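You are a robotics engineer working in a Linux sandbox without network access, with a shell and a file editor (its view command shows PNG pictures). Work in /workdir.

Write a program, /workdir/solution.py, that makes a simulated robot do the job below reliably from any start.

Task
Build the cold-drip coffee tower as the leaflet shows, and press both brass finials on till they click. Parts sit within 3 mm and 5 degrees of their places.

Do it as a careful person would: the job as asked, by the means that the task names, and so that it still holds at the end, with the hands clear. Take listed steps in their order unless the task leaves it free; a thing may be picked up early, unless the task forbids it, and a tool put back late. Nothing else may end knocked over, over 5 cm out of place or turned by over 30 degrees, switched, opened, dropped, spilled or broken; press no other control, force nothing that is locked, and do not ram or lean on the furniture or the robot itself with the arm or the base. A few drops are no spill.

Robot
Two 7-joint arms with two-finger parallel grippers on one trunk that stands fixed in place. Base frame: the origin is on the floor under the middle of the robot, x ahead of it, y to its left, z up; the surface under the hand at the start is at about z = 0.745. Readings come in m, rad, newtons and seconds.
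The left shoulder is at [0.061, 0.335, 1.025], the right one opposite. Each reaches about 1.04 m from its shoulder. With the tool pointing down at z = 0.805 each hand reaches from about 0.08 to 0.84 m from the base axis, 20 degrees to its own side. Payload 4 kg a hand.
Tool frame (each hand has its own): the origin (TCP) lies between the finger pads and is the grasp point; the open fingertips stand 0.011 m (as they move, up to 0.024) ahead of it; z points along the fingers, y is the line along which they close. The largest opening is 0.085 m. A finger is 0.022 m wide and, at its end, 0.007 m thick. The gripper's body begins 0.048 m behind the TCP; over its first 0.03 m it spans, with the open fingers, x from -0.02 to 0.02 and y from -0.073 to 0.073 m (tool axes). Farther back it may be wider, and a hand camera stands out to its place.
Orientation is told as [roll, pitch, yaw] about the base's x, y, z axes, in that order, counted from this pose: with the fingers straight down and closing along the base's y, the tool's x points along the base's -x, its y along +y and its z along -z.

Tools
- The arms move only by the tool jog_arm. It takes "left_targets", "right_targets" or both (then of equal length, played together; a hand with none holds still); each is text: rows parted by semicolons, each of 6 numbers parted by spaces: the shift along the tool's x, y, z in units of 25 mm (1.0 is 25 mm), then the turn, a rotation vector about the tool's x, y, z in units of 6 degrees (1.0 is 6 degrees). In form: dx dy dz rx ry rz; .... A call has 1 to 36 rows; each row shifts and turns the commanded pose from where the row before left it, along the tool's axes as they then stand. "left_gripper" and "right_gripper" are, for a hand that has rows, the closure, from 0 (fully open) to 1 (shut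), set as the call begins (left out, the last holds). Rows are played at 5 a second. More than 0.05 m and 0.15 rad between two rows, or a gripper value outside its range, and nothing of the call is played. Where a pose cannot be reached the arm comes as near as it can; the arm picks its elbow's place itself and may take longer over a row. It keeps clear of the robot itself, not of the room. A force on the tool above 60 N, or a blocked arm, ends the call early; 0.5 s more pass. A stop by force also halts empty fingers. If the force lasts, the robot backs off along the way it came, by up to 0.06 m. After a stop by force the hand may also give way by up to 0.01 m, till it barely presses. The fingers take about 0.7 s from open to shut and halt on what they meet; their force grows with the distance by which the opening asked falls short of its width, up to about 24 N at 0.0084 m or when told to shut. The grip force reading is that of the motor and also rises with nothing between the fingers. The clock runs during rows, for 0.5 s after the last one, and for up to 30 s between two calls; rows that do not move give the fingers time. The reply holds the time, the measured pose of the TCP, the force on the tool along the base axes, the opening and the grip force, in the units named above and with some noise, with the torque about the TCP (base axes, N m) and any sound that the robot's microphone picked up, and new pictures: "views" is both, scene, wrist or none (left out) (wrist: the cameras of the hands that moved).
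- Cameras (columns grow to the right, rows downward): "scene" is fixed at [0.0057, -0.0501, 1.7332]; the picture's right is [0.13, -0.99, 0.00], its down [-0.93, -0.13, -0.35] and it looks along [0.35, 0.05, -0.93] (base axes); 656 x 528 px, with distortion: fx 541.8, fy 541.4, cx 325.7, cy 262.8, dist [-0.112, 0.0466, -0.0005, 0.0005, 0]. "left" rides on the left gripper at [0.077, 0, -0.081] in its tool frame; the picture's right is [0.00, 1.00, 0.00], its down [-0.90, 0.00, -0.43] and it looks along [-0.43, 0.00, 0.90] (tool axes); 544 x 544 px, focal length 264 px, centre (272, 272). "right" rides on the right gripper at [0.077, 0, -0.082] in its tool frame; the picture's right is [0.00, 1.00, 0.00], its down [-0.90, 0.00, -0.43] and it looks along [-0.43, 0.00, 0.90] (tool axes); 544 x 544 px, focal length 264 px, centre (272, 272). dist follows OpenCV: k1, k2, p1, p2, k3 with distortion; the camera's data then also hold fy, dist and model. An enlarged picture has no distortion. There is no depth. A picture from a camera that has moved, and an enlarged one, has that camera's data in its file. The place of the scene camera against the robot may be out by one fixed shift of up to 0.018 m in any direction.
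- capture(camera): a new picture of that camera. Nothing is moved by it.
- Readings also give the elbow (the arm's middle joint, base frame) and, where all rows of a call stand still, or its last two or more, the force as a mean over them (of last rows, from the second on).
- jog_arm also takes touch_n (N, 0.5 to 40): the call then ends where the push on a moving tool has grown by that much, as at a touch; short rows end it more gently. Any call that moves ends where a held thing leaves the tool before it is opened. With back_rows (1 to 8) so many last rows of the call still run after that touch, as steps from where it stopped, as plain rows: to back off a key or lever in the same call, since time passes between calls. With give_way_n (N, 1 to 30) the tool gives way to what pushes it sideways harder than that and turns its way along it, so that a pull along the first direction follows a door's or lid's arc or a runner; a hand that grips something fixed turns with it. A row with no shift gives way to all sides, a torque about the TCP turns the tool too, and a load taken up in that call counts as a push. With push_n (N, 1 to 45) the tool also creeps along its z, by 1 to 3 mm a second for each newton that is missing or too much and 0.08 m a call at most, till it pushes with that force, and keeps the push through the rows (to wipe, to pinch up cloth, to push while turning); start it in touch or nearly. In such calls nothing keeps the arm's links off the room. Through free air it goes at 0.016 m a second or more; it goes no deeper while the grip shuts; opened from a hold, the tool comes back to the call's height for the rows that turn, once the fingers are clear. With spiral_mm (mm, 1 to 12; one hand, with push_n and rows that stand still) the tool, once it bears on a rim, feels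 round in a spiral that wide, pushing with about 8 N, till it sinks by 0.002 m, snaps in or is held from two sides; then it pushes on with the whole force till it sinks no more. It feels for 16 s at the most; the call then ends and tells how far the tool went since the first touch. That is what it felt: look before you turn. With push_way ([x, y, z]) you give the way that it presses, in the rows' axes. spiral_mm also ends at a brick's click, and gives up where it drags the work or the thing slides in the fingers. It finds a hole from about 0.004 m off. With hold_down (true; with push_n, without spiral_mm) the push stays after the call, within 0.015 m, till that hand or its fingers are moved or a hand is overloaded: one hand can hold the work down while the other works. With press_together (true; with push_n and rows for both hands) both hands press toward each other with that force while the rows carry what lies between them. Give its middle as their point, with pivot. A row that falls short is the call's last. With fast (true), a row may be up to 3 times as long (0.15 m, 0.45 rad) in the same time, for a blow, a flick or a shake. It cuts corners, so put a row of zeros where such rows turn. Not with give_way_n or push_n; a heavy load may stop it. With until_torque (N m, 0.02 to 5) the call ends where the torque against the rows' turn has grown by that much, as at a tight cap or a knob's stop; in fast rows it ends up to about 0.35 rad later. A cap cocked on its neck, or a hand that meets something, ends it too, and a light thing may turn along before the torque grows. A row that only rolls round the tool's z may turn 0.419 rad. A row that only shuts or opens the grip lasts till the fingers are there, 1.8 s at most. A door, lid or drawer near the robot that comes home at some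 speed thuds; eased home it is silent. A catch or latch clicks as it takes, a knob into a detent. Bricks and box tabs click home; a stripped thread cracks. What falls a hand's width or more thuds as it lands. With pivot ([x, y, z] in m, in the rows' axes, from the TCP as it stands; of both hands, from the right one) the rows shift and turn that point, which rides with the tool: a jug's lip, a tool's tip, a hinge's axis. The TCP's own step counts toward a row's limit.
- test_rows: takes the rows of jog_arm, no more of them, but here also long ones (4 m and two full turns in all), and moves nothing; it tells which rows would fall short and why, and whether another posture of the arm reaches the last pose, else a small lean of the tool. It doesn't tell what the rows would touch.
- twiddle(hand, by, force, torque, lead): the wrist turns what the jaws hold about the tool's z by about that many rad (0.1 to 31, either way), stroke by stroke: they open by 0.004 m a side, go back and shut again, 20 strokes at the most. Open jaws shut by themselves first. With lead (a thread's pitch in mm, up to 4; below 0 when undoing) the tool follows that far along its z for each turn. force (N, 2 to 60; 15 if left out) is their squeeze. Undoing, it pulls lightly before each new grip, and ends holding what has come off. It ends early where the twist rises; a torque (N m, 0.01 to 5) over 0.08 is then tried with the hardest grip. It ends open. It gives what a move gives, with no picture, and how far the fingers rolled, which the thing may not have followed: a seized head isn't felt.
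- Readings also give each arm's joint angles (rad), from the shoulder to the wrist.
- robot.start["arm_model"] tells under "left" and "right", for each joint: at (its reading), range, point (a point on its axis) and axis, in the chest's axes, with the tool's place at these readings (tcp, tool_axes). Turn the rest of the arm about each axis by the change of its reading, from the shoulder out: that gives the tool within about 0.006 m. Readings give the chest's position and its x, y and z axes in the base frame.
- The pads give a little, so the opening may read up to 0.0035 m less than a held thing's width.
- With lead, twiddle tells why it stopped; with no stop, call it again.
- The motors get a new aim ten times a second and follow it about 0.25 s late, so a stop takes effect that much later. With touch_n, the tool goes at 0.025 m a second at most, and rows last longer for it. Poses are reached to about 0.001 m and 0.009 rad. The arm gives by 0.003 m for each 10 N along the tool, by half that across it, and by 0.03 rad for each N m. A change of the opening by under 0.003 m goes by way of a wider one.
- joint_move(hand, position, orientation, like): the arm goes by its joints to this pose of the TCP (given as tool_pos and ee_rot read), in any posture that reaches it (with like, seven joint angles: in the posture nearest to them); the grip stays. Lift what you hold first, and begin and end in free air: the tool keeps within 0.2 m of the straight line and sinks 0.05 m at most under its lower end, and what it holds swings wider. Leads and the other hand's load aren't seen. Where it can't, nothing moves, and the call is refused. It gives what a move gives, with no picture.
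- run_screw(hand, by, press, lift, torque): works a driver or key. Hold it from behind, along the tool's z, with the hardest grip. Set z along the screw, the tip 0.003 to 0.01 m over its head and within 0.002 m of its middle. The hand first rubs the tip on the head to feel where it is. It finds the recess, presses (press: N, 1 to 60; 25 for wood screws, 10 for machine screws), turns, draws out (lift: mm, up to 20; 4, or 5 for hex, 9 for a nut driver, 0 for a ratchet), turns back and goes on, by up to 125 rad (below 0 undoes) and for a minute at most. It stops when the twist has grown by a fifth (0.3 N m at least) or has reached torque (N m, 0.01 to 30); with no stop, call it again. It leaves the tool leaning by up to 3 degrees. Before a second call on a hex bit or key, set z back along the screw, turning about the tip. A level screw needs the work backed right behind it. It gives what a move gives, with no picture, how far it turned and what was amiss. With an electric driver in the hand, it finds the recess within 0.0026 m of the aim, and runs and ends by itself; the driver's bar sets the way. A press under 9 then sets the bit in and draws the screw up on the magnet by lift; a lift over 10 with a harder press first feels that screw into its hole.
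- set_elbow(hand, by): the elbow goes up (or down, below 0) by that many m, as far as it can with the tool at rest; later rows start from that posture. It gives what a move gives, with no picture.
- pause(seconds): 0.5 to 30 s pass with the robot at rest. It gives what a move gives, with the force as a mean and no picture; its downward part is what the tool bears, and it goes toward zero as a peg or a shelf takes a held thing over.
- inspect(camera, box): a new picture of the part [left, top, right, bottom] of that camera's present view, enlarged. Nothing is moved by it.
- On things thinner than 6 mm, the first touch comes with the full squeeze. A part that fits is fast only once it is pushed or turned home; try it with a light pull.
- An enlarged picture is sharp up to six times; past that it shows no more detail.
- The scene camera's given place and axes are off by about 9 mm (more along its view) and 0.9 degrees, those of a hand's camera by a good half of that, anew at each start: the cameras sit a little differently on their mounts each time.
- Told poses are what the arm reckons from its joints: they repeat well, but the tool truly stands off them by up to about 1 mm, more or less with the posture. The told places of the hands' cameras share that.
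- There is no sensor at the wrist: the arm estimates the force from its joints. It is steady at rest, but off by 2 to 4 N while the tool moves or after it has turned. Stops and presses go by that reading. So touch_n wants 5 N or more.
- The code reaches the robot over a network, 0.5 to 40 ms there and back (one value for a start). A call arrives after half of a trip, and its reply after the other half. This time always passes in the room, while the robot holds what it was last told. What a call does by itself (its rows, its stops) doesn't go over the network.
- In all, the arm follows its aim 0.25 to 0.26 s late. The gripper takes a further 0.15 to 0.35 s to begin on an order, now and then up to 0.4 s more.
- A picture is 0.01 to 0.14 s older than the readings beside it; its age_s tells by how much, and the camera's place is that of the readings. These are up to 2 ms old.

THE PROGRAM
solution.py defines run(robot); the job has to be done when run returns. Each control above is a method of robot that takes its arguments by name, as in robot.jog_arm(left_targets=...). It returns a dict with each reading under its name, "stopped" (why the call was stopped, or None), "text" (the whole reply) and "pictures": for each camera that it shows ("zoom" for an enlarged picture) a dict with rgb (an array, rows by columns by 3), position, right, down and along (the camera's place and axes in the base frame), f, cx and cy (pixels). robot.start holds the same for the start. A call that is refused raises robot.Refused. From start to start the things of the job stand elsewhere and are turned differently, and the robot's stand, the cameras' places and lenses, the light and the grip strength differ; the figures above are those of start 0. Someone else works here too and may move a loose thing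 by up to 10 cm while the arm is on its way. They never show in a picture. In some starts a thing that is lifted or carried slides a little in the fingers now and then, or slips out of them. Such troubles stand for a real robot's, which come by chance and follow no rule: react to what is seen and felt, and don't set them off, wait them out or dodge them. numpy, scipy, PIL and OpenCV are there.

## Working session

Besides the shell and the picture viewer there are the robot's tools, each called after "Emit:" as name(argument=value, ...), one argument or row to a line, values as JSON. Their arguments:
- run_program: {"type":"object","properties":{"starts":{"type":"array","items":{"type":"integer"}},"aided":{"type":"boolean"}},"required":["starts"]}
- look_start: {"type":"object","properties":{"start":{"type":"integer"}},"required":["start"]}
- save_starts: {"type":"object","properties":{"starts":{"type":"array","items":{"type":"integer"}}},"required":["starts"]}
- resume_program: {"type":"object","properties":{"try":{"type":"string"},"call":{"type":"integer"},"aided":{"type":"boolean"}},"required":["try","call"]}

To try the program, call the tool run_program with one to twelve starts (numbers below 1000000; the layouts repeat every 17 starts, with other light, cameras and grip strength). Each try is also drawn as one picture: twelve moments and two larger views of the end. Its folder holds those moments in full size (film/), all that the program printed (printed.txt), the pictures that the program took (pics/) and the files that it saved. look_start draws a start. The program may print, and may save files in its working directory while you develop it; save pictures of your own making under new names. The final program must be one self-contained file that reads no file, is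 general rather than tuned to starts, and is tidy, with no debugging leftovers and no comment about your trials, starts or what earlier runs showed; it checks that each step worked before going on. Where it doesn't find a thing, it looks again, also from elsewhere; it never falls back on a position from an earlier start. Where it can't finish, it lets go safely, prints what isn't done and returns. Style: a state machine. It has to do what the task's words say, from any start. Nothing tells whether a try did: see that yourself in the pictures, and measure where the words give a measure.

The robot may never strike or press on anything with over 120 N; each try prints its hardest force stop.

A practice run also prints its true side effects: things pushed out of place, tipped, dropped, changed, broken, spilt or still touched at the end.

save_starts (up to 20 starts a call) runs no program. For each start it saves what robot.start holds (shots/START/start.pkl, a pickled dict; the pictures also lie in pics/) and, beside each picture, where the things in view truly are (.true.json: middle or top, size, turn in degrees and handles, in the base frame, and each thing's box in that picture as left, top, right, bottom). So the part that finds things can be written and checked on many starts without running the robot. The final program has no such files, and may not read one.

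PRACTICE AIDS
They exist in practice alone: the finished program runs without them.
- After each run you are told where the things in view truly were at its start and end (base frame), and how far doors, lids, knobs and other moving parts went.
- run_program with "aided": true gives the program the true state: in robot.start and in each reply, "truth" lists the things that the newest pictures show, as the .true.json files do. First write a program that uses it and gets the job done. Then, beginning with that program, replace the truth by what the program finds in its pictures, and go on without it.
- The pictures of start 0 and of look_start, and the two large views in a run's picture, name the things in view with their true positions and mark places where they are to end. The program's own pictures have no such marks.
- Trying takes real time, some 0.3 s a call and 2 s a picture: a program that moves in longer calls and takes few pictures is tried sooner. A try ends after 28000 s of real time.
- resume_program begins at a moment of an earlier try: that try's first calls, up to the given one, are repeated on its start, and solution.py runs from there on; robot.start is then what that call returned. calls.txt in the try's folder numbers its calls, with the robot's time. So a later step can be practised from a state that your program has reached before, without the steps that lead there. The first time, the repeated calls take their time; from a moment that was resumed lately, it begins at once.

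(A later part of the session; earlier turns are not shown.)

```bash
cd /workdir && cat src/f_world.py src/g_search.py
```

```text
# ---------------------------------------------------------------- the work place and ways through it

TRUNK = [box((-0.25, 0.19), (-0.47, 0.47), (0.5, 0.77)), drum(0.11, 0.7, 1.75, -0.09, 0.0),
         box((-0.25, 0.06), (-0.2, 0.2), (1.55, 1.9))]
ROOM = [box((-0.21, 0.62), (-0.67, 0.67), (-0.1, 0.0)), box((-1, 1), (-1.0, -0.64), (-1, 2)),
        box((0.58, 1.0), (-1, 1), (-1, 2))]
LINK_MARGIN, BODY_MARGIN, LOAD_MARGIN, WAY_MARGIN = 0.025, 0.005, 0.008, 0.012


class World:
    """What is known of the table: the board, the foot, and all things (these two and the leaflet among them)."""

    def __init__(self, board, foot, leaflet):
        self.board, self.foot, self.leaflet = self.things = [board, foot, leaflet]

    def solids(self, without=()):
        room = [solid.moved(self.board.pose) for solid in ROOM]
        return room + [solid for thing in self.things if thing not in without for solid in thing.solids()]

    def opaque(self, without=()):
        return [solid for thing in self.things if thing not in without for solid in thing.opaque()]

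    def parts(self, built):
        return [thing for thing in self.things[3:] if thing.built == built]

    def ceiling(self):
        """The height that no loose part reaches, wherever it may be."""
        return self.board.pose[2, 3] + 0.165


class Pilot:
    """Finds and drives clear ways for one arm, with or without a part in its hand."""

    def __init__(self, arm, other):
        self.arm, self.other, self.world = arm, other, None
        self.load, self.hold = None, None
        self.trail = []

    def obstacles(self, without=()):
        return self.world.solids((self.load, *without)) + self.other.solids() + TRUNK

    def spheres(self):
        spheres = hand_spheres(self.arm.opening, BODY_MARGIN)
        if self.load is None:
            return spheres
        skin = place(self.hold, self.load.kind.skin)
        return np.vstack([spheres, np.column_stack([skin, np.full(len(skin), LOAD_MARGIN)])])

    def slack(self, joints, ways, solids):
        """How freely the arm passes each pose of the ways (steps, rows): 1 is ample, under 0 is too tight."""
        chain = self.arm.chain
        postures, reserves = chain.follow(joints, ways)
        room = clearance(solids, chain.links(postures.reshape(-1, 7)), chain.LINK_RADII, 0.15).reshape(reserves.shape)
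        column = drum(0.06, 0.7, self.arm.shoulder[2] + 0.05, *self.arm.shoulder[:2])
        own = np.min([column.distance(ways[..., :3, 3] - back * ways[..., :3, 2]) for back in (0, 0.1, 0.2, 0.31)], 0)
        return np.min([reserves / 0.45, (room - LINK_MARGIN) / 0.1, (own - 0.1) / 0.1, np.ones_like(own)], 0)

    def slack_from_home(self, stations, solids):
        """For rows of poses that are passed in turn: the least slack when the arm comes from home."""
        stations = np.asarray(stations)
        if not len(stations):
            return np.zeros(0)
        lead = np.stack([between(self.arm.home, pose, np.arange(1, 11) / 10) for pose in stations[:, 0]], 1)
        joints = self.arm.chain.follow(np.tile(HOME_JOINTS, (len(stations), 1)), lead)[0][-1]
        return self.slack(joints, stations.transpose(1, 0, 2, 3), solids).min(0)

    def route_slack(self, routes, solids):
        """The least slack on each route from here on; a tight spot at the very start does not count."""
        ways = [subdivide(self.arm.aim, [self.arm.aim, *route], 0.035, 0.14) for route in routes]
        steps = np.arange(max(map(len, ways)))
        ways = np.stack([way[np.minimum(steps, len(way) - 1)] for way in ways], 1)
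        slack = self.slack(np.tile(self.arm.joints, (len(routes), 1)), ways, solids)
        allowance = np.maximum(0, 0.1 - slack[0]) * (steps < 8)[:, None]
        return (slack + allowance).min(0)

    def routes(self, goal):
        start, home = self.arm.aim, self.arm.home
        top = max(start[2, 3], goal[2, 3])

        def raised(pose, height):
            return shifted(pose, UP * max(0.0, height - pose[2, 3]))

        def backed(pose, height):
            return raised(shifted(pose, -0.07 * pose[:3, 2]), height)
        routes = [[goal]]
        for height, (leave, enter) in itertools.product(top + np.array([0, 0.06, 0.14, 0.25]),
                                                        itertools.product((raised, backed), repeat=2)):
            first, last = leave(start, height), enter(goal, height)
            routes += [[first, last, goal], [first, raised(home, height), last, goal]]
            if leave is enter:
                routes.append([first, frame((first[:3, 3] + last[:3, 3]) / 2, home[:3, :3]), last, goal])
        if goal is home and len(self.trail) < 20:
            routes.append(self.trail[::-1] + [home])
        return routes

    def find_route(self, goal, then=()):
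        """The best clear route to the goal after which the poses in then are still in reach, or None."""
        solids, spheres, start = self.obstacles(), self.spheres(), self.arm.aim

        def room(poses):
            return clearance(solids, carried(poses, spheres), spheres[:, 3], 0.04)

        def skimming(poses):
            """An empty hand keeps over the loose parts where it can, as one of them may have been moved."""
            lowest = (carried(poses, spheres)[..., 2] - spheres[:, 3]).min(1)
            under = np.maximum(self.world.ceiling() - lowest[1:], 0) * (self.load is None)
            return under @ np.linalg.norm(np.diff(poses[:, :2, 3], axis=0), axis=1)
        least = min(WAY_MARGIN, room(np.array([start, goal])).min() - 0.002)
        ways = sorted(((subdivide(start, route, 0.02, 0.1), route) for route in self.routes(goal)),
                      key=lambda pair: len(pair[0]))
        options = []
        for first in range(0, len(ways), 6):
            gaps = [(room(way), way, route) for way, route in ways[first:first + 6]]
            clear = [(len(way) + 150 * (0.04 - g).sum() + 5000 * skimming(way), route) for g, way, route in gaps if g.min() >= least]
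            slacks = self.route_slack([[*route, *then] for _, route in clear], solids) if clear else []
            options += [(cost + 60 * (1 - slack), route) for (cost, route), slack in zip(clear, slacks) if slack > 0]
            if options and min(cost for cost, _ in options) < len(ways[min(first + 6, len(ways) - 1)][0]) + 30:
                break
        options.sort(key=lambda option: option[0])
        return next((route for _, route in options[:5] if self.arm.reaches([*route, *then])), None)

    def drive(self, route, then=()):
        """Follows the route in short stretches; False as soon as the real posture makes the rest too tight."""
        way, solids = list(subdivide(self.arm.aim, route, 0.035, 0.12)), self.obstacles()
        self.trail += [self.arm.aim, *route[:-1]]
        while way:
            slack = self.route_slack([[*way, *then]], solids)[0]
            if slack < -0.1:
                return False
            count = 30 if slack > 0.8 else 6
            stretch, way = way[:count], way[count:]
            if not self.arm.play(stretch + ([] if way else stretch[-1:] * 2)):
                raise Setback(f'the {self.arm.name} arm was stopped on its way: {self.arm.stopped}')
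        return True

    def travel(self, goal, then=(), by_home=True):
        """Goes to the goal, if need be by way of the home posture; False if there is no way."""
        for _ in range(3):
            route = self.find_route(goal, then)
            if route is not None and self.drive(route, then):
                return True
            if route is None:
                if not by_home or self.at_home():
                    break
                self.go_home()
        return False

    def at_home(self):
        return np.abs(self.arm.joints - HOME_JOINTS).max() < 0.15

    def go_home(self):
        if not self.at_home() and not self.travel(self.arm.home, by_home=False):
            self.escape()
        if not self.at_home():
            self.unwind()
        self.trail = []

    def unwind(self):
        """Goes by the joints to the home posture; a way that the robot finds too sweeping is taken in pieces."""
        arm = self.arm
        try:
            arm.swing(HOME_JOINTS)
        except arm.robot.Refused:
            if self.unwinding(arm.joints, self.obstacles(), self.spheres())[0] < 0.02:
                raise
            for joints in np.linspace(arm.joints, HOME_JOINTS, 7)[1:]:
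                arm.swing(joints)

    def unwinding(self, joints, solids, spheres):
        """Of the way by the joints from this posture home: the least room for hand and arm, and the tool's sweep."""
        chain, shares = self.arm.chain, np.linspace(0, 1, 16)
        postures = joints + shares[:, None] * (HOME_JOINTS - joints)
        tools = chain.forward(postures)[0]
        room = min(clearance(solids, carried(tools, spheres), spheres[:, 3], 0.12).min(),
                   clearance(solids, chain.links(postures), chain.LINK_RADII, 0.12).min() + 0.04)
        return room, np.linalg.norm((tools - between(tools[0], tools[-1], shares))[:, :3, 3], axis=1).max()

    def escape(self):
        """Where no route leads home: gets into free air, from where the arm can go on by its joints."""
        solids, spheres, start, home = self.obstacles(), self.spheres(), self.arm.aim, self.arm.home
        routes = []
        for back, height, share, twist in itertools.product((0, 0.06, 0.14), (1.05, 1.2), (0, 0.5, 1), (0, 0.5)):
            aside = shifted(start, -back * start[:3, 2])
            high = shifted(aside, UP * max(0.04, height - aside[2, 3]))
            end = frame(high[:3, 3] + share * (home[:3, 3] - high[:3, 3]), between(start, home, [twist])[0, :3, :3])
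            routes.append([aside, between(aside, high, [0.6])[0], end])
        worth = []
        for route, slack in zip(routes, self.route_slack(routes, solids)):
            way = subdivide(start, route, 0.02, 0.12)
            room = clearance(solids, carried(way, spheres), spheres[:, 3], 0.03)[2:].min()
            onward, sweep = self.unwinding(self.arm.chain.follow(self.arm.joints[None], way[:, None])[0][-1, 0], solids, spheres)
            worth.append(min(room / 0.02, 0.3 + 2 * slack, onward / 0.07, 1) + 0.1 * slack + onward - 0.5 * sweep)
        best = np.argmax(worth)
        self.arm.move(routes[best], **({} if worth[best] > 0.7 else {'step': 0.01, 'touch_n': 12}))


# ---------------------------------------------------------------- searching the table

TABLE_HEIGHT = 0.745
TILE, CELL = 0.042, 0.006


def grid(x, y, step):
    """Points that fill the two ranges, at no height yet."""
    return np.array([(a, b, 0.0) for a in np.arange(x[0], x[1] + 1e-6, step) for b in np.arange(y[0], y[1] + 1e-6, step)])


def peaks(kind, finds, count, apart):
    """Things at the best of the finds (score, middle, axes) that lie apart from each other."""
    things = []
    for _, middle, axes in sorted(finds, key=lambda find: -find[0]):
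        if len(things) < count and all(np.linalg.norm(middle - thing.middle()) > apart or
                                       angle_between(axes[:, 2], thing.pose[:3, 2]) > 0.6 for thing in things):
            things.append(Thing(kind, posed(kind, middle, axes)))
    return things


def find_fixture(kind, turns, middles, views, clues):
    """The best match of a large thing that stands on a known level and turns about the vertical alone."""
    scores = np.vstack([scan(kind, turns, part, clues) for part in np.array_split(middles, len(middles) // 400 + 1)])
    things = peaks(kind, zip(scores.max(1), middles, turns[scores.argmax(1)]), 5, 0.025)
    for thing in things:
        refit(thing, views, (), (0.02, 0.02, 0.002), (0.002, 0.002, 0.15), (0.008, 0.005, 0.003, 0.002))
    verdicts = [judge(thing, views, (), 0.003) for thing in things]
    return max(zip(things, verdicts), key=lambda pair: pair[1].edges + 0.3 * pair[1].colours)


def find_fixtures(views):
    """A world that holds the foot, the board under it and the leaflet."""
    clues = [Clues(view, 0.01) for view in views]
    yaws = np.array([turn(UP * angle * DEG) for angle in range(-32, 33, 4)])
    middles = grid((0.3, 0.85), (-0.35, 0.35), 0.008) + UP * (TABLE_HEIGHT + 0.012) + FOOT.middle
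    foot, on_foot = find_fixture(FOOT, yaws, middles, views, clues)
    board = Thing(BOARD, foot.pose @ frame((-0.06, 0, -0.012)))
    refit(board, views, foot.opaque(), (0.02, 0.02, 0.001), (0.001, 0.001, 0.05), (0.008, 0.005, 0.003, 0.002))
    middles = grid((0.1, 0.5), (-0.55, 0.55), 0.01) + (*foot.pose[:2, 3], TABLE_HEIGHT + 0.1485 * np.sin(LEAFLET_SLOPE))
    leaflet, on_leaflet = find_fixture(LEAFLET, yaws @ turn((0, -LEAFLET_SLOPE, 0)), middles, views, clues)
    if min(on_foot.merit, on_leaflet.merit) < 0:
        raise Setback('the foot and the leaflet are not both in sight')
    return World(board, foot, leaflet)


def calibrate(lens, views, world):
    """Finds from views of the foot how the camera is turned about the fingers; gives the foot's pose as they show it."""
    level = frame((*world.foot.pose[:2, 3], TABLE_HEIGHT + 0.012), turn(UP * turn_of(world.foot.pose[:3, :3])))
    fingers = frame(place(inverse(views[0].told @ lens.seat) @ views[0].tool, (0.011, 0, 0)))

    def seat(values):
        return lens.seat @ fingers @ frame(axes=turn(values[6:])) @ inverse(fingers)
    values, support = fit(FOOT, views, lambda values, view: inverse(view.told @ seat(values)) @ level @ nudge(values),
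                          [0.01, 0.01, 0.0005, 1e-4, 1e-4, 0.03] + [0.008] * 3, (0.012, 0.008, 0.005, 0.003, 0.002, 0.001))
    lens.seat = seat(values)
    points = place(world.board.pose, grid((-0.14, 0.14), (-0.34, 0.34), 0.01) + UP * 0.012)
    shown = [(view, np.rint(pixels[view.shows(pixels)]).astype(int)) for view in views for pixels in [view.project(points)]]
    lens.tint = np.median(np.vstack([view.image[pixels[:, 1], pixels[:, 0]] for view, pixels in shown]), 0)
    return level @ nudge(values), support


def anchor(view, things, blockers=(), reaches=(0.004, 0.003, 0.002, 0.001, 0.0006), spread=(0.0012,) * 3 + (0.005,) * 3):
    """Takes up the arm's small error at this posture, so that the things stand in the view where they are known to."""
    camera = view.pose
    about = frame(camera[:3, 3])

    def drift(values):
        return about @ nudge(values) @ inverse(about)
    values, support = fit(things, [view], lambda values, _: inverse(drift(values) @ camera), spread, reaches, blockers)
    view.drift = drift(values) @ view.drift
    return support


def ground(world, points):
    """The height of the next level under each point: the table, the board, the foot or a shelf."""
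    heights = np.full(len(points), world.board.pose[2, 3])
    for thing in world.things:
        if thing.kind in (BOARD, FOOT, SHELF) and thing.pose[2, 2] > 0.99:
            spans, local = thing.kind.slabs[0].spans, place(inverse(thing.pose), points)
            over = (np.abs(local[:, :2]) < spans[:2, 1]).all(1) & (local[:, 2] > spans[2, 1] - 0.002)
            heights[over] = np.maximum(heights[over], thing.pose[2, 3] + spans[2, 1])
    return heights


def all_tiles(world):
    """Places just over the table and over the shelves that cover all where a part may have come to lie."""
    tiles = [place(world.board.pose, grid((-0.18, 0.46), (-0.63, 0.63), TILE) + UP * 0.032)]
    tiles += [place(thing.pose, grid((0, 0), (-2 * TILE, 2 * TILE), TILE) + UP * 0.02) for thing in world.things if thing.kind is SHELF]
    return np.vstack(tiles)


def candidates(world, kind, tiles, clues, count, askew=False):
    """The likeliest poses at which a part of this kind rests in one of the tiles; if askew, also propped up on one side."""
    cells, finds = grid(*[((CELL - TILE) / 2, (TILE - CELL) / 2)] * 2, CELL), []
    for tilt in {rest + lean for rest in RESTS[kind] for lean in ((-18, 0, 18) if askew else (0,)) if 0 <= rest + lean <= 180}:
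        turns, height = rest_turns(kind, tilt)
        for tile in tiles:
            middles = tile + cells
            middles[:, 2] = ground(world, middles) + height
            views = best_views(middles.mean(0), list(clues), 4)
            unrest = sorted(clues[view].restless(middles.mean(0), kind.extent + TILE / 2) for view in views)
            if unrest and unrest[len(unrest) // 2] > 4 * kind.extent:
                scores = scan(kind, turns, middles, [clues[view] for view in views])
                cell, which = np.unravel_index(scores.argmax(), scores.shape)
                finds.append((scores.max(), middles[cell], turns[which]))
    return peaks(kind, finds, count, 0.02)


def overlap(thing, solids):
    """How deep the thing would stand in the solids."""
    kind = thing.kind
    points = place(thing.pose, np.vstack([kind.middle + share * (kind.skin - kind.middle) for share in (1, 0.6, 0.2)]))
    return -clearance(solids, points[None], np.zeros(len(points)))[0]


def settle(world, thing, views, instead=None):
    """Fits a loose thing to the views; gives its merit there, less a charge for reaching into other things."""
    views, blockers = best_views(thing.middle(), views, 5), world.opaque([thing, instead])
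    refit(thing, views, blockers, 0.005, 0.12, (0.004, 0.002, 0.001, 0.0007))
    depth = overlap(thing, world.solids([thing, instead]))
    return judge(thing, views, blockers, 0.0008).merit - 25 * max(depth - 0.002, 0)


def polish(world, thing, views):
    """The same; a thing that seems to reach into another is also tried leaning on it."""
    solids = world.solids([thing])
    tries = [(settle(world, thing, views), thing)]
    if overlap(thing, solids) > 0.002:
        for heading in np.arange(8) * np.pi / 4:
            lean = min(0.3, 0.009 / thing.kind.extent)
            axes = turn(lean * np.array([np.cos(heading), np.sin(heading), 0])) @ thing.pose[:3, :3]
            leaning = Thing(thing.kind, posed(thing.kind, thing.middle() + UP * 0.006, axes))
            if overlap(leaning, solids) < 0.004:
                tries.append((settle(world, leaning, views, thing), leaning))
    merit, best = max(tries, key=lambda pair: pair[0])
    thing.pose = best.pose
    return merit


def search(world, kinds, views, askew):
    """Looks everywhere for one thing of each of the kinds; gives the set that the views bear out best."""
    clues, offers = {view: Clues(view, 0.004, world.things) for view in views}, {}
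    for kind in dict.fromkeys(kinds):
        things = candidates(world, kind, all_tiles(world), clues, 4 + 4 * kinds.count(kind) + 6 * askew, askew)
        offers[kind] = [(merit, thing) for thing in things for merit in [settle(world, thing, views)] if merit > 0 and
                        not any(other.kind is kind and np.linalg.norm(other.middle() - thing.middle()) < 0.009 for other in world.things)]
    choices = [(0.0, [])]
    for kind in kinds:
        choices += [(total + 0.1 + merit, things + [thing]) for total, things in choices for merit, thing in offers[kind]
                    if all(max(overlap(thing, other.solids()), overlap(other, thing.solids())) < 0.005 for other in things)]
        choices = sorted(choices, key=lambda choice: -choice[0])[:12]
    return choices[0][1]


def aligned(kind, pose, like):
    """The same pose of a part, told by those of its equivalent axes that are nearest to like."""
    axes = pose[:3, :3]
    if kind.round:
        return frame(pose[:3, 3], swung(like[:3, :3], axes[:, 2]))
    halves = [np.diag(signs) for signs in ((1, 1, 1), (-1, -1, 1), (1, -1, -1), (-1, 1, -1))]
    return posed(kind, place(pose, kind.middle), max((axes @ half for half in halves), key=lambda a: np.trace(a.T @ like[:3, :3])))


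def offset(kind, pose, other):
    """How far a part's middle lies from where it would be at the other pose, and by what angle it is turned."""
    pose = aligned(kind, pose, other)
    return place(pose, kind.middle) - place(other, kind.middle), gap(pose, other)[1]


def stock_level(world, thing):
    """The height at which the board's pegs, supports or stand hold the thing, or None if they do not hold it."""
    for kind, at in STOCK:
        home = place(world.board.pose, at)
        if kind is thing.kind and np.linalg.norm(thing.pose[:3, 3] - home) < 0.008 and thing.pose[2, 2] > 0.99:
            return home[2]
    return None


def at_rest(world, thing, views):
    """The nearest pose at which the thing rests on a level, as the views would see it; None if it can only lean there."""
    kind, axis, middle, level = thing.kind, thing.pose[:3, 2], thing.middle(), stock_level(world, thing)
    tilt = DEG * min(RESTS[kind], key=lambda rest: abs(rest * DEG - angle_between(axis, UP))) if level is None else 0.0
    pose = posed(kind, middle, swung(thing.pose[:3, :3], np.sin(tilt) * unit(axis * (1, 1, 0)) + np.cos(tilt) * UP))
    lift = ground(world, middle[None])[0] - place(pose, kind.skin)[:, 2].min() if level is None else level - pose[2, 3]
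    sight = sum((unit(view.pose[:3, 3] - middle) for view in views), 0.2 * UP)
    pose = shifted(pose, lift * sight / sight[2])
    return pose if level is not None or overlap(Thing(kind, pose), world.solids([thing])) < 0.003 else None


def pinpoint(world, thing, views):
    """Fits a thing to the views, at rest on a level unless it clearly lies otherwise; gives the verdict on it."""
    blockers, resting, tries = world.opaque([thing]), at_rest(world, thing, views), []
    starts = [] if resting is None else [(resting, 0.0002, (0.001, 0.001, 0.1), 0.07)]
    if resting is None or np.any(np.array(gap(resting, thing.pose)) > (0.002, 2 * DEG)):
        starts.append((thing.pose, 0.002, 0.05, 0.0))
    for pose, rise, swing, favour in starts:
        trial = Thing(thing.kind, pose)
        refit(trial, views, blockers, (0.004, 0.004, rise), swing, (0.003, 0.002, 0.001, 0.0006))
        verdict = judge(trial, views, blockers, 0.0008)
        tries.append((verdict.merit + favour, verdict, trial.pose))
    _, verdict, thing.pose = max(tries, key=lambda entry: entry[0])
    return verdict


def socket_shows(world, finial, views):
    """Whether a standing finial turns its socket up: flat brass is evenly lit, the cone and the socket are not."""
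    inner, outer = (np.vstack([ring(finial.middle()[:2], radius, finial.middle()[2] + 0.012, 0.001)[0] for radius in radii])
                    for radii in ((0.002, 0.0045), (0.0082, 0.009)))
    unevenness = np.full(2, 1e-3)
    for view in views:
        if view.shows(view.project(outer)).all() and not blocked(world.opaque([finial]), outer, view.pose[:3, 3]).any():
            unevenness += [view.image[(*np.rint(view.project(points)).astype(int).T[::-1], 0)].std() for points in (inner, outer)]
    return unevenness[0] > 0.8 * unevenness[1] if unevenness.sum() > 0.01 else finial.pose[2, 2] < 0


def trace_finial(finial, view):
    """Turns a finial so that its outline covers the patch of brass colour at its place, if one of its rests does."""
    middle, brass = finial.middle(), (likeness(view.image - view.lens.tint, 'brass') > 0.5).astype(np.uint8)
    contours = cv2.findContours(cv2.morphologyEx(brass, cv2.MORPH_CLOSE, np.ones((7, 7))), cv2.RETR_EXTERNAL, cv2.CHAIN_APPROX_SIMPLE)[0]
    patches = [cv2.convexHull(contour.astype(np.float32)) for contour in contours if cv2.contourArea(contour) > 50]
    patch = max(patches, key=lambda hull: cv2.pointPolygonTest(hull, view.project(middle).tolist(), True), default=None)
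    rates = (view.project(middle + 1e-3 * np.eye(3)[:2]) - view.project(middle)).T / 1e-3

    def centroid(hull):
        moments = cv2.moments(hull)
        return np.array([moments['m10'], moments['m01']]) / moments['m00']
    best = 0.8
    for tilt, heading in [(0, 0), *((90, heading) for heading in range(0, 360, 5))] if patches else ():
        pose = posed(FINIAL, middle, turn(UP * heading * DEG) @ turn((0, tilt * DEG, 0)))
        hull = cv2.convexHull(view.project(place(pose, FINIAL.skin)).astype(np.float32))
        shift = centroid(patch) - centroid(hull)
        shared = cv2.intersectConvexConvex(patch, hull + shift.astype(np.float32))[0]
        match = shared / (cv2.contourArea(patch) + cv2.contourArea(hull) - shared)
        if match > best:
            best, finial.pose = match, shifted(pose, (*np.linalg.solve(rates, shift), 0))


def identify(world, thing, views):
    """Tries every way in which the thing may rest at its place, and keeps the best; gives its merit."""
    kind = thing.kind
    if stock_level(world, thing) is not None and pinpoint(world, thing, views).merit > 0.15:
        return pinpoint(world, thing, views).merit
    clues = {view: Clues(view, 0.003, [other for other in world.things if other is not thing]) for view in views}
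    tiles = grid((-TILE / 2, TILE / 2), (-TILE / 2, TILE / 2), TILE) + thing.middle() + UP * 0.01

    def contest(rivals):
        entries = [(merit - 0.01, rival) for rival in rivals for merit in [settle(world, rival, views, thing)] if merit > 0]
        best = max([(settle(world, thing, views), thing), *entries], key=lambda entry: entry[0])[1]
        thing.pose = aligned(kind, best.pose, thing.pose)
    contest(candidates(world, kind, tiles, clues, 6))
    if kind is FINIAL:
        trace_finial(thing, views[0])
        settle(world, thing, views)
        if abs(thing.pose[2, 2]) > 0.95:
            thing.pose = posed(kind, thing.middle(), turn((np.pi * socket_shows(world, thing, views), 0, 0)))
    return polish(world, thing, views)


def stays(world, thing, views):
    """Whether a loose thing is still where it was; one that the views hardly show is taken to be."""
    before = thing.pose
    verdict = pinpoint(world, thing, best_views(thing.middle(), views, 4))
    if verdict.exposure < 0.45 or verdict.merit < 0:
        thing.pose = before
    return verdict.exposure < 0.45 or verdict.merit > -0.06


def misfit(world, thing, views, trusted):
    """How far a part is from its place in the tower, as a share of what is allowed, and the pose at which it shows.

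    The share is infinite if the part is not there; a trusted one counts as there unless the views speak against it.
    """
    views, blockers, tries = best_views(thing.middle(), views, 4), world.opaque([thing]), []
    views = [view for view in views if judge(thing, [view], blockers).exposure > 0.3]
    if not views:
        return (0.0 if trusted else np.inf), thing.pose
    for raised in (0, 0.005, 0.012):
        trial = Thing(thing.kind, shifted(thing.pose, UP * raised))
        refit(trial, views, blockers, (0.002, 0.002, 0.002), 0.04, (0.002, 0.0012, 0.0008, 0.0005))
        tries.append((judge(trial, views, blockers).merit + (0 if raised else 0.04), trial))
    merit, trial = max(tries, key=lambda pair: pair[0])
    shift, angle = offset(thing.kind, trial.pose, thing.pose)
    share = max(np.linalg.norm(shift[:2]) / 0.004, shift[2] / 0.003, angle / max(4 * DEG, 0.002 / thing.kind.extent))
    return (share if merit > (-0.08 if trusted else 0.08) else np.inf), trial.pose
```

```bash
cd /workdir && cat src/h_grasps.py src/i_hand.py
```

```text
# ---------------------------------------------------------------- grasps

@dataclass
class Waist:
    """Where a kind is gripped (mm): its width there, the stretch that is so wide, and the best height and lean."""
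    width: float
    low: float
    high: float
    best: float
    lean: float


WAISTS = {CARAFE: Waist(60, 20, 66, 48, 55), DARK_PILLAR: Waist(24, 30, 125, 85, 55), PALE_PILLAR: Waist(24, 25, 100, 65, 55),
          SHELF: Waist(56, 0, 10, 5, 15), BREWER: Waist(52, 34, 74, 52, 45), SPREADER: Waist(14, 9, 22, 16, 30),
          FINIAL: Waist(22, 0, 20, 11, 30), TANK: Waist(60, 36, 119, 70, 60), LID: Waist(60, 7, 19, 13, 30),
          VALVE: Waist(18, 96, 112, 104, 45)}
GAPE, STANDOFF, HOVER, FINGER_MARGIN = 0.012, 0.06, 0.025, 0.0012


@dataclass(eq=False)
class Grasp:
    """The tool's pose in the part's frame; grasps of one attitude (lean, camera above) differ by a shift alone."""
    tool: np.ndarray
    attitude: tuple = ()
    cost: float = 0.0


@functools.cache
def grasps_of(kind):
    """Lists of the kind's grasps, one for each attitude; lists and grasps run from the best on."""
    waist = WAISTS[kind]
    width, span = waist.width / 1000, waist.high - waist.low
    tip, body = fingertip(width), hand_spheres(width, 0.003)
    body = body[body[:, 3] > 0]
    line = np.arange(waist.low + 0.25, waist.high, 0.5)
    heights = np.arange(waist.low - 4, waist.high + 5, 2) if span < 25 else np.linspace(waist.low + 12, waist.high - 12, 5)
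    families = []
    for lean, above in itertools.product(np.arange(0, 181, 7.5).tolist(), (True, False)):
        axes, family = tool_axes(np.pi / 2, lean * DEG, above), []
        for depth, height in itertools.product((0.002, 0.006, 0.011, 0.017), heights):
            tool = frame(UP * height / 1000 + (depth - tip) * axes[:, 2], axes)
            across, _, ahead = place(inverse(tool), np.outer(line / 1000, UP)).T
            touched = line[(np.abs(across) < 0.0095) & (ahead < tip - 0.0015) & (ahead > tip - 0.035)]
            if len(touched) >= 10 and clearance(kind.solids, carried(tool[None], body), body[:, 3])[0] > 0:
                cost = (abs(lean - waist.lean) / 30 + (0 if above else 1.5) + abs(touched.mean() - waist.best) / 25 +
                        4 * max(0, 1 - len(touched) / 2 / min(span, 22)) + (0.017 - depth) * (120 if span >= 25 else 40))
                family.append(Grasp(tool, (lean, above), cost))
        families.append(sorted(family, key=lambda grasp: grasp.cost))
    return sorted(filter(None, families), key=lambda family: family[0].cost)


def gape(kind):
    return WAISTS[kind].width / 1000 + GAPE


def standoff(tool):
    return shifted(tool, -STANDOFF * tool[:3, 2])


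@dataclass(eq=False)
class Berth:
    """A pose of a part, and how far it has to rise from there to come free."""
    pose: np.ndarray
    depth: float


class Site:
    """A berth at which one hand takes or leaves a part: finds how the hand can stand there for a grasp."""

    def __init__(self, pilot, thing, berth):
        self.pilot, self.thing, self.berth = pilot, thing, berth
        pose, self.lift = berth.pose, berth.depth + HOVER
        turns = np.arange(0, 360, 15 if thing.kind.round else 180) * DEG
        if abs(pose[2, 2]) < 0.8 and thing.kind.round:
            turns = np.arctan2(pose[2, 1], pose[2, 0]) + np.array([-100, -90, -80, 80, 90, 100]) * DEG
        self.turned = np.array([pose @ frame(axes=turn(UP * angle)) for angle in turns])
        middle = place(pose, UP * thing.kind.height / 2)
        self.all = pilot.world.solids([thing]) + TRUNK + pilot.other.solids(HOME_JOINTS)
        self.solids = [solid for solid in self.all if solid.distance(middle) < 0.4]
        self.own = [solid.moved(pose) for solid in thing.kind.solids]
        self.opened = hand_spheres(gape(thing.kind), BODY_MARGIN)
        self.shut = hand_spheres(gape(thing.kind) - GAPE, BODY_MARGIN)
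        self.eases, self.stands = {}, {}

    def ease(self, grasp):
        """The turns of the part about its axis at which the arm has slack with this attitude, and their costs."""
        if grasp.attitude not in self.eases:
            tools = self.turned @ grasp.tool
            sound = (np.abs(tools[:, 2, 1]) < 0.4) & (tools[:, 2, 2] < 0.3)
            stations = [[shifted(tool, UP * self.lift), tool, standoff(tool)] for tool in tools[sound]]
            slack = self.pilot.slack_from_home(stations, self.all)
            across = -self.pilot.arm.side * (tools[sound, 1, 3] - 0.12 * tools[sound, 1, 2])
            costs = 3 * (1 - slack) ** 2 + 3 * np.abs(tools[sound, 2, 1]) + 15 * np.maximum(across - 0.08, 0)
            self.eases[grasp.attitude] = self.turned[sound][slack > 0.03], costs[slack > 0.03]
        return self.eases[grasp.attitude]

    def finger_room(self, family):
        """For each grasp of a family: the most room that the fingertips have at any turn."""
        tools = (self.ease(family[0])[0] @ np.array([grasp.tool for grasp in family])[:, None]).reshape(-1, 4, 4)
        tips = self.shut[self.shut[:, 2] == self.shut[:, 2].max()]
        return clearance(self.solids, carried(tools, tips), tips[:, 3], 0.015).reshape(len(family), -1).max(1)

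    def options(self, grasp):
        """Costs and tool poses of the clear ways to stand with this grasp, the best first."""
        if grasp not in self.stands:
            self.stands[grasp] = self.find_options(grasp)
        return self.stands[grasp]

    def find_options(self, grasp):
        turned, costs = self.ease(grasp)
        tools, room = turned @ grasp.tool, np.full(len(costs), 0.015)
        checks = [(self.shut, self.solids, 0, 0)]
        checks += [(self.opened, self.solids + self.own, back, 0) for back in (0, 0.015, 0.035, STANDOFF)]
        checks += [(self.shut, self.solids, 0, up) for up in np.arange(0.02, self.lift + 0.01, 0.02)]
        for spheres, solids, back, up in checks:
            poses = tools.copy()
            poses[:, :3, 3] += UP * up - back * poses[:, :3, 2]
            room = np.minimum(room, clearance(solids, carried(poses, spheres), spheres[:, 3], 0.015))
            clear = room > FINGER_MARGIN
            tools, room, costs = tools[clear], room[clear], costs[clear]
            if not clear.any():
                return []
        body = self.opened[self.opened[:, 3] > 0]
        costs = costs + 0.003 / room + 0.02 / np.maximum(clearance(self.solids, carried(tools, body), body[:, 3], 0.04), 0.004)
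        return [(costs[i], tools[i]) for i in np.argsort(costs)]


@dataclass
class Transfer:
    """How one hand takes a part and where it leaves it, with the tool's poses at both berths."""
    cost: float
    hand: Pilot
    thing: Thing
    grasp: Grasp
    source: Berth
    goal: Berth
    take: np.ndarray
    leave: np.ndarray


def best_transfer(source, goal, limit=np.inf, barred=()):
    """The cheapest grasp that suits both sites and costs less than the limit, or None."""
    best = None
    for family in grasps_of(source.thing.kind):
        least = family[0].cost + 1.4
        for site in (source, goal):
            least += site.ease(family[0])[1].min(initial=np.inf) if least < limit else 0
        if least >= limit or (source.pilot, source.thing, family[0].attitude) in barred:
            continue
        rooms = np.array([source.finger_room(family), goal.finger_room(family)])
        merit = np.array([grasp.cost for grasp in family]) + (0.003 / np.maximum(rooms, 1e-6)).sum(0)
        hopeful = (family[i] for i in np.argsort(merit)
                   if rooms[:, i].min() > FINGER_MARGIN and least - family[0].cost + family[i].cost < limit)
        for grasp in itertools.islice((grasp for grasp in hopeful if goal.options(grasp) and source.options(grasp)), 4):
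            (taking, take), (leaving, leave) = source.options(grasp)[0], goal.options(grasp)[0]
            if grasp.cost + taking + leaving < limit:
                limit = grasp.cost + taking + leaving
                best = Transfer(limit, source.pilot, source.thing, grasp, source.berth, goal.berth, take, leave)
    return best


def cheapest_transfer(pairs, limit=np.inf, barred=()):
    best = None
    for source, goal in pairs:
        best = best_transfer(source, goal, best.cost if best else limit, barred) or best
    return best


def free_spots(world, thing, side, count):
    """Level places on one side of the table with much room round them, where the thing can be put down."""
    points = place(world.board.pose, grid((-0.1, 0.22), sorted((side * 0.2, side * 0.54)), 0.02))
    points[:, 2] = ground(world, points + UP * 0.04)
    rim = ring((0, 0), thing.kind.extent + 0.015, 0, 0.02)[0]
    points = points[np.all([ground(world, points + offset + UP * 0.04) == points[:, 2] for offset in rim], 0)]
    others = [solid for solid in world.solids([thing]) if solid.distance(world.board.pose[:3, 3]) > 0.001]
    room = clearance(others, points[:, None] + UP * np.array([[0.03], [0.1]]), np.zeros(2), 0.2)
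    worth, spots = room - 0.2 * np.linalg.norm(points[:, :2] - (0.45, side * 0.42), axis=1), []
    for index in np.argsort(-worth):
        if len(spots) < count and room[index] > thing.kind.extent + 0.015 and all(np.linalg.norm(points[index] - spot) > 0.1 for spot in spots):
            spots.append(points[index])
    return spots


def detour(hands, thing, source, goal, barred):
    """A transfer that puts the thing down in such a way that it can be taken to its goal from there, or None."""
    world, kind = hands[0].world, thing.kind
    sources = [Site(hand, thing, source) for hand in hands]
    for hand in sorted(hands, key=lambda hand: np.linalg.norm(hand.arm.home[:3, 3] - thing.middle())):
        final, best, limit = Site(hand, thing, goal), None, np.inf
        for spot, tilt in itertools.product(free_spots(world, thing, hand.arm.side, 2), STEADY_RESTS[kind]):
            turns, height = rest_turns(kind, tilt)
            for axes in turns[::max(1, len(turns) // 8)]:
                berth = Berth(posed(kind, spot + UP * height, axes), 0.005)
                site = Site(hand, thing, berth)
                onward = best_transfer(site, final, limit - 2)
                first = onward and cheapest_transfer([(start, site if start.pilot is hand else Site(start.pilot, thing, berth))
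                                                      for start in sources], limit - onward.cost, barred)
                if first:
                    best, limit = first, first.cost + onward.cost
        if best:
            return best
    return None


# ---------------------------------------------------------------- a hand and its camera

SIGHT = unit([-0.17, 0, 0.985])


class Hand(Pilot):
    """An arm that also looks: at the table, at the tower and at the part that it holds."""

    def __init__(self, arm, other):
        super().__init__(arm, other)
        self.lens = Lens()
        self.whole = View(arm.robot.start['pictures'][arm.name], self.lens, arm.pose, arm.opening)
        self.mount = inverse(arm.pose) @ self.whole.told

    def shoot(self, points=None):
        """A view of the part of the picture that holds the points, or of all of it."""
        size = min(self.whole.free.shape)
        corners = np.array([[0, 0], [size, size]])
        if points is not None:
            corners = self.whole.pixels(place(inverse(self.arm.pose @ self.mount @ self.lens.seat), points)).clip(0, size)
        half = int(np.clip(np.ptp(corners, axis=0).max() / 2, size / 12, size / 2))
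        column, row = ((corners.min(0) + corners.max(0)) / 2).clip(half, size - half).astype(int).tolist()
        reply = self.arm.robot.inspect(camera=self.arm.name, box=[column - half, row - half, column + half, row + half])
        return View(reply['pictures']['zoom'], self.lens, self.arm.pose, self.arm.opening)

    def study_fingers(self):
        """Finds from the finger pads where the camera really sits on its mount."""
        self.arm.grip(0.05)
        self.lens.seat = np.eye(4)
        view = self.shoot(place(self.arm.pose, cube(0, np.array([0.02, 0.05, 0.035])))).unmasked()
        pads, shifts = finger_pads(self.arm.opening), np.arange(-0.014, 0.015, 0.004)

        def best_of(starts, reaches):
            return max((fit(pads, [view], lambda values, _: inverse(view.told @ nudge(values)) @ view.tool,
                            [0.007, 0.007, 0.01] + [0.004] * 3, reaches, (), start) for start in starts),
                       key=lambda result: result[1])
        values, _ = best_of(itertools.product(shifts, shifts, (-0.008, 0.008), *[(0,)] * 3), (0.002, 0.001, 0.0005))
        along_fingers = np.r_[self.mount[2, :3], 0, 0, 0]
        values, _ = best_of(values + np.arange(-0.02, 0.021, 0.002)[:, None] * along_fingers, (0.001, 0.0005, 0.0003))
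        values, support = best_of([values], (0.0005, 0.0003, 0.0002))
        self.lens.seat = nudge(values)
        self.arm.grip(WIDEST)
        if support < 0.6:
            raise Setback(f'the {self.arm.name} camera does not show the fingers clearly')

    def viewpoint(self, target, heading, lean, distance):
        axes = tool_axes(heading * DEG, lean * DEG)
        return frame(target - axes @ (self.mount[:3, 3] + distance * SIGHT), axes)

    def face(self, target, heading, lean, distance, subject=None):
        """Goes to where the camera sees the target from about this side (degrees); False if there is no such place.

        The hand stays over all loose parts, and prefers places from which nothing hides the subject.
        """
        wishes = sorted((abs(aside) / 60 + abs(slant - lean) / 15 + farther / 0.06, heading + aside, slant, distance + farther)
                        for aside, slant, farther in itertools.product(range(-165, 181, 15), range(0, 81, 10), (0, 0.04, 0.09, 0.15)))
        costs = np.array([wish[0] for wish in wishes[:250]])
        poses = np.array([self.viewpoint(target, *wish[1:]) for wish in wishes[:250]])
        spheres, solids = self.spheres(), self.obstacles()
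        centres = carried(poses, spheres)
        clear = ((centres[..., 2] - spheres[:, 3]).min(1) > self.world.ceiling() + 0.01) & (clearance(solids, centres, spheres[:, 3]) > 0.02)
        slack = self.slack_from_home(poses[clear][:, None], solids)
        order = np.argsort(costs[clear] + 2 * (1 - slack) + 99 * (slack < 0.1))[:min(30, (slack >= 0.1).sum())]
        poses, costs = poses[clear][order], (costs[clear] + 2 * (1 - slack))[order]
        if subject is not None:
            blockers, skin = self.world.opaque([subject]), place(subject.pose, subject.kind.skin[::3]) + UP * 0.001
            costs += [5 * blocked(blockers, skin, place(pose, self.mount[:3, 3])).mean() for pose in poses]
        return any(self.travel(pose) for pose in poses[np.argsort(costs)[:4]])

    def holds(self, kind):
        return -0.005 < self.arm.opening - WAISTS[kind].width / 1000 < 0.003

    def expect_load(self):
        if not self.holds(self.load.kind):
            raise Setback(f'the {self.load.kind.name} slipped out of the fingers')

    def fits(self, pose):
        """Whether the hand has room to stand at the pose and to let go there."""
        spheres = hand_spheres(gape(self.load.kind), 0.002)
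        return clearance(self.obstacles(), carried(pose[None], spheres), spheres[:, 3])[0] > 0

    def find_load(self, view, leeway):
        """The pose of the load in the view; it may have slid down in the fingers, and by about the leeway aside.

        Where that does not bear it out, it is sought wherever it may have slid or swung between the pads.
        """
        kind, tool, view = self.load.kind, view.tool, view.unmasked()
        closing = unit(tool[:3, 1] * (1, 1, 0))
        level = frame(tool[:3, 3], np.column_stack([np.cross(closing, UP), closing, UP]))
        blockers = self.world.opaque([self.load]) + [solid.moved(tool) for solid in hand_boxes(self.arm.opening)]

        def slid(ahead, drop, swing):
            return level @ nudge((ahead, 0, -drop, 0, swing, 0)) @ inverse(level) @ tool @ self.hold

        def worth(pose, tolerance=0.0006):
            verdict = judge(Thing(kind, pose), [view], blockers, tolerance)
            return verdict.edges - 0.6 * max(0.0, 0.45 - verdict.colours)

        def attempt(start, leeway, rise):
            def pose(values):
                return level @ nudge(values) @ inverse(level) @ start
            spread = np.minimum(leeway * np.array([1, 1, 5, 5, 10, 5]), (1, 0.0005, rise, 0.005, 0.05, 0.005))
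            values, _ = fit(kind, [view], lambda values, _: inverse(view.pose) @ pose(values),
                            spread, (0.6 * leeway + 0.001, 0.0015, 0.001, 0.0005, 0.0003), blockers)
            return worth(pose(values)), pose(values), values[2]
        tries = [attempt(slid(0, 0, 0), leeway, 0.0005)]
        for drop in (0.004, 0.009, 0.015):
            score, pose, rise = attempt(slid(0, drop, 0), leeway, 0.003)
            tries += [(score - 2 * drop - 0.02, pose)] * bool(rise < drop - 0.0015)
        if max(entry[0] for entry in tries) < 0.55:
            drops = np.arange(-0.005, min(0.6 * kind.height, 0.06), 0.005)
            starts = [slid(*way) for way in itertools.product((-0.007, 0, 0.007), drops, np.arange(-24, 25, 8) * DEG)]
            starts.sort(key=lambda start: -worth(start, 0.0015))
            tries += [(score - 0.18, pose) for score, pose, _ in (attempt(start, 0.004, 0.003) for start in starts[:16])]
        return max(tries, key=lambda entry: entry[0])[1]

    def gauge(self, berth, bearers, leeway):
        """Measures in one picture how the load stands to the bearers of its berth.

        Gives the tool's pose at which the load would lie in the berth.
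        """
        self.expect_load()
        load, world, tool = self.load, self.world, self.arm.pose
        skin = np.vstack([place(pose, load.kind.skin) for pose in (tool @ self.hold, berth.pose)])
        view = self.shoot(np.vstack([cube(point, 0.012) for point in skin[::5]] + [cube(berth.pose[:3, 3], 0.05)]))
        load.pose = self.find_load(view, leeway)
        self.hold = inverse(tool) @ load.pose
        anchor(view, [world.foot, world.board] + world.parts(built=True), load.opaque())
        if bearers:
            anchor(view, bearers, world.opaque(bearers), (0.0012, 0.0008, 0.0005, 0.0003), (0.0006, 0.0006, 0.0004, 1e-4, 1e-4, 1e-4))
        seated = inverse(view.drift) @ aligned(load.kind, berth.pose, view.drift @ load.pose)
        return seated @ inverse(load.pose) @ tool
```

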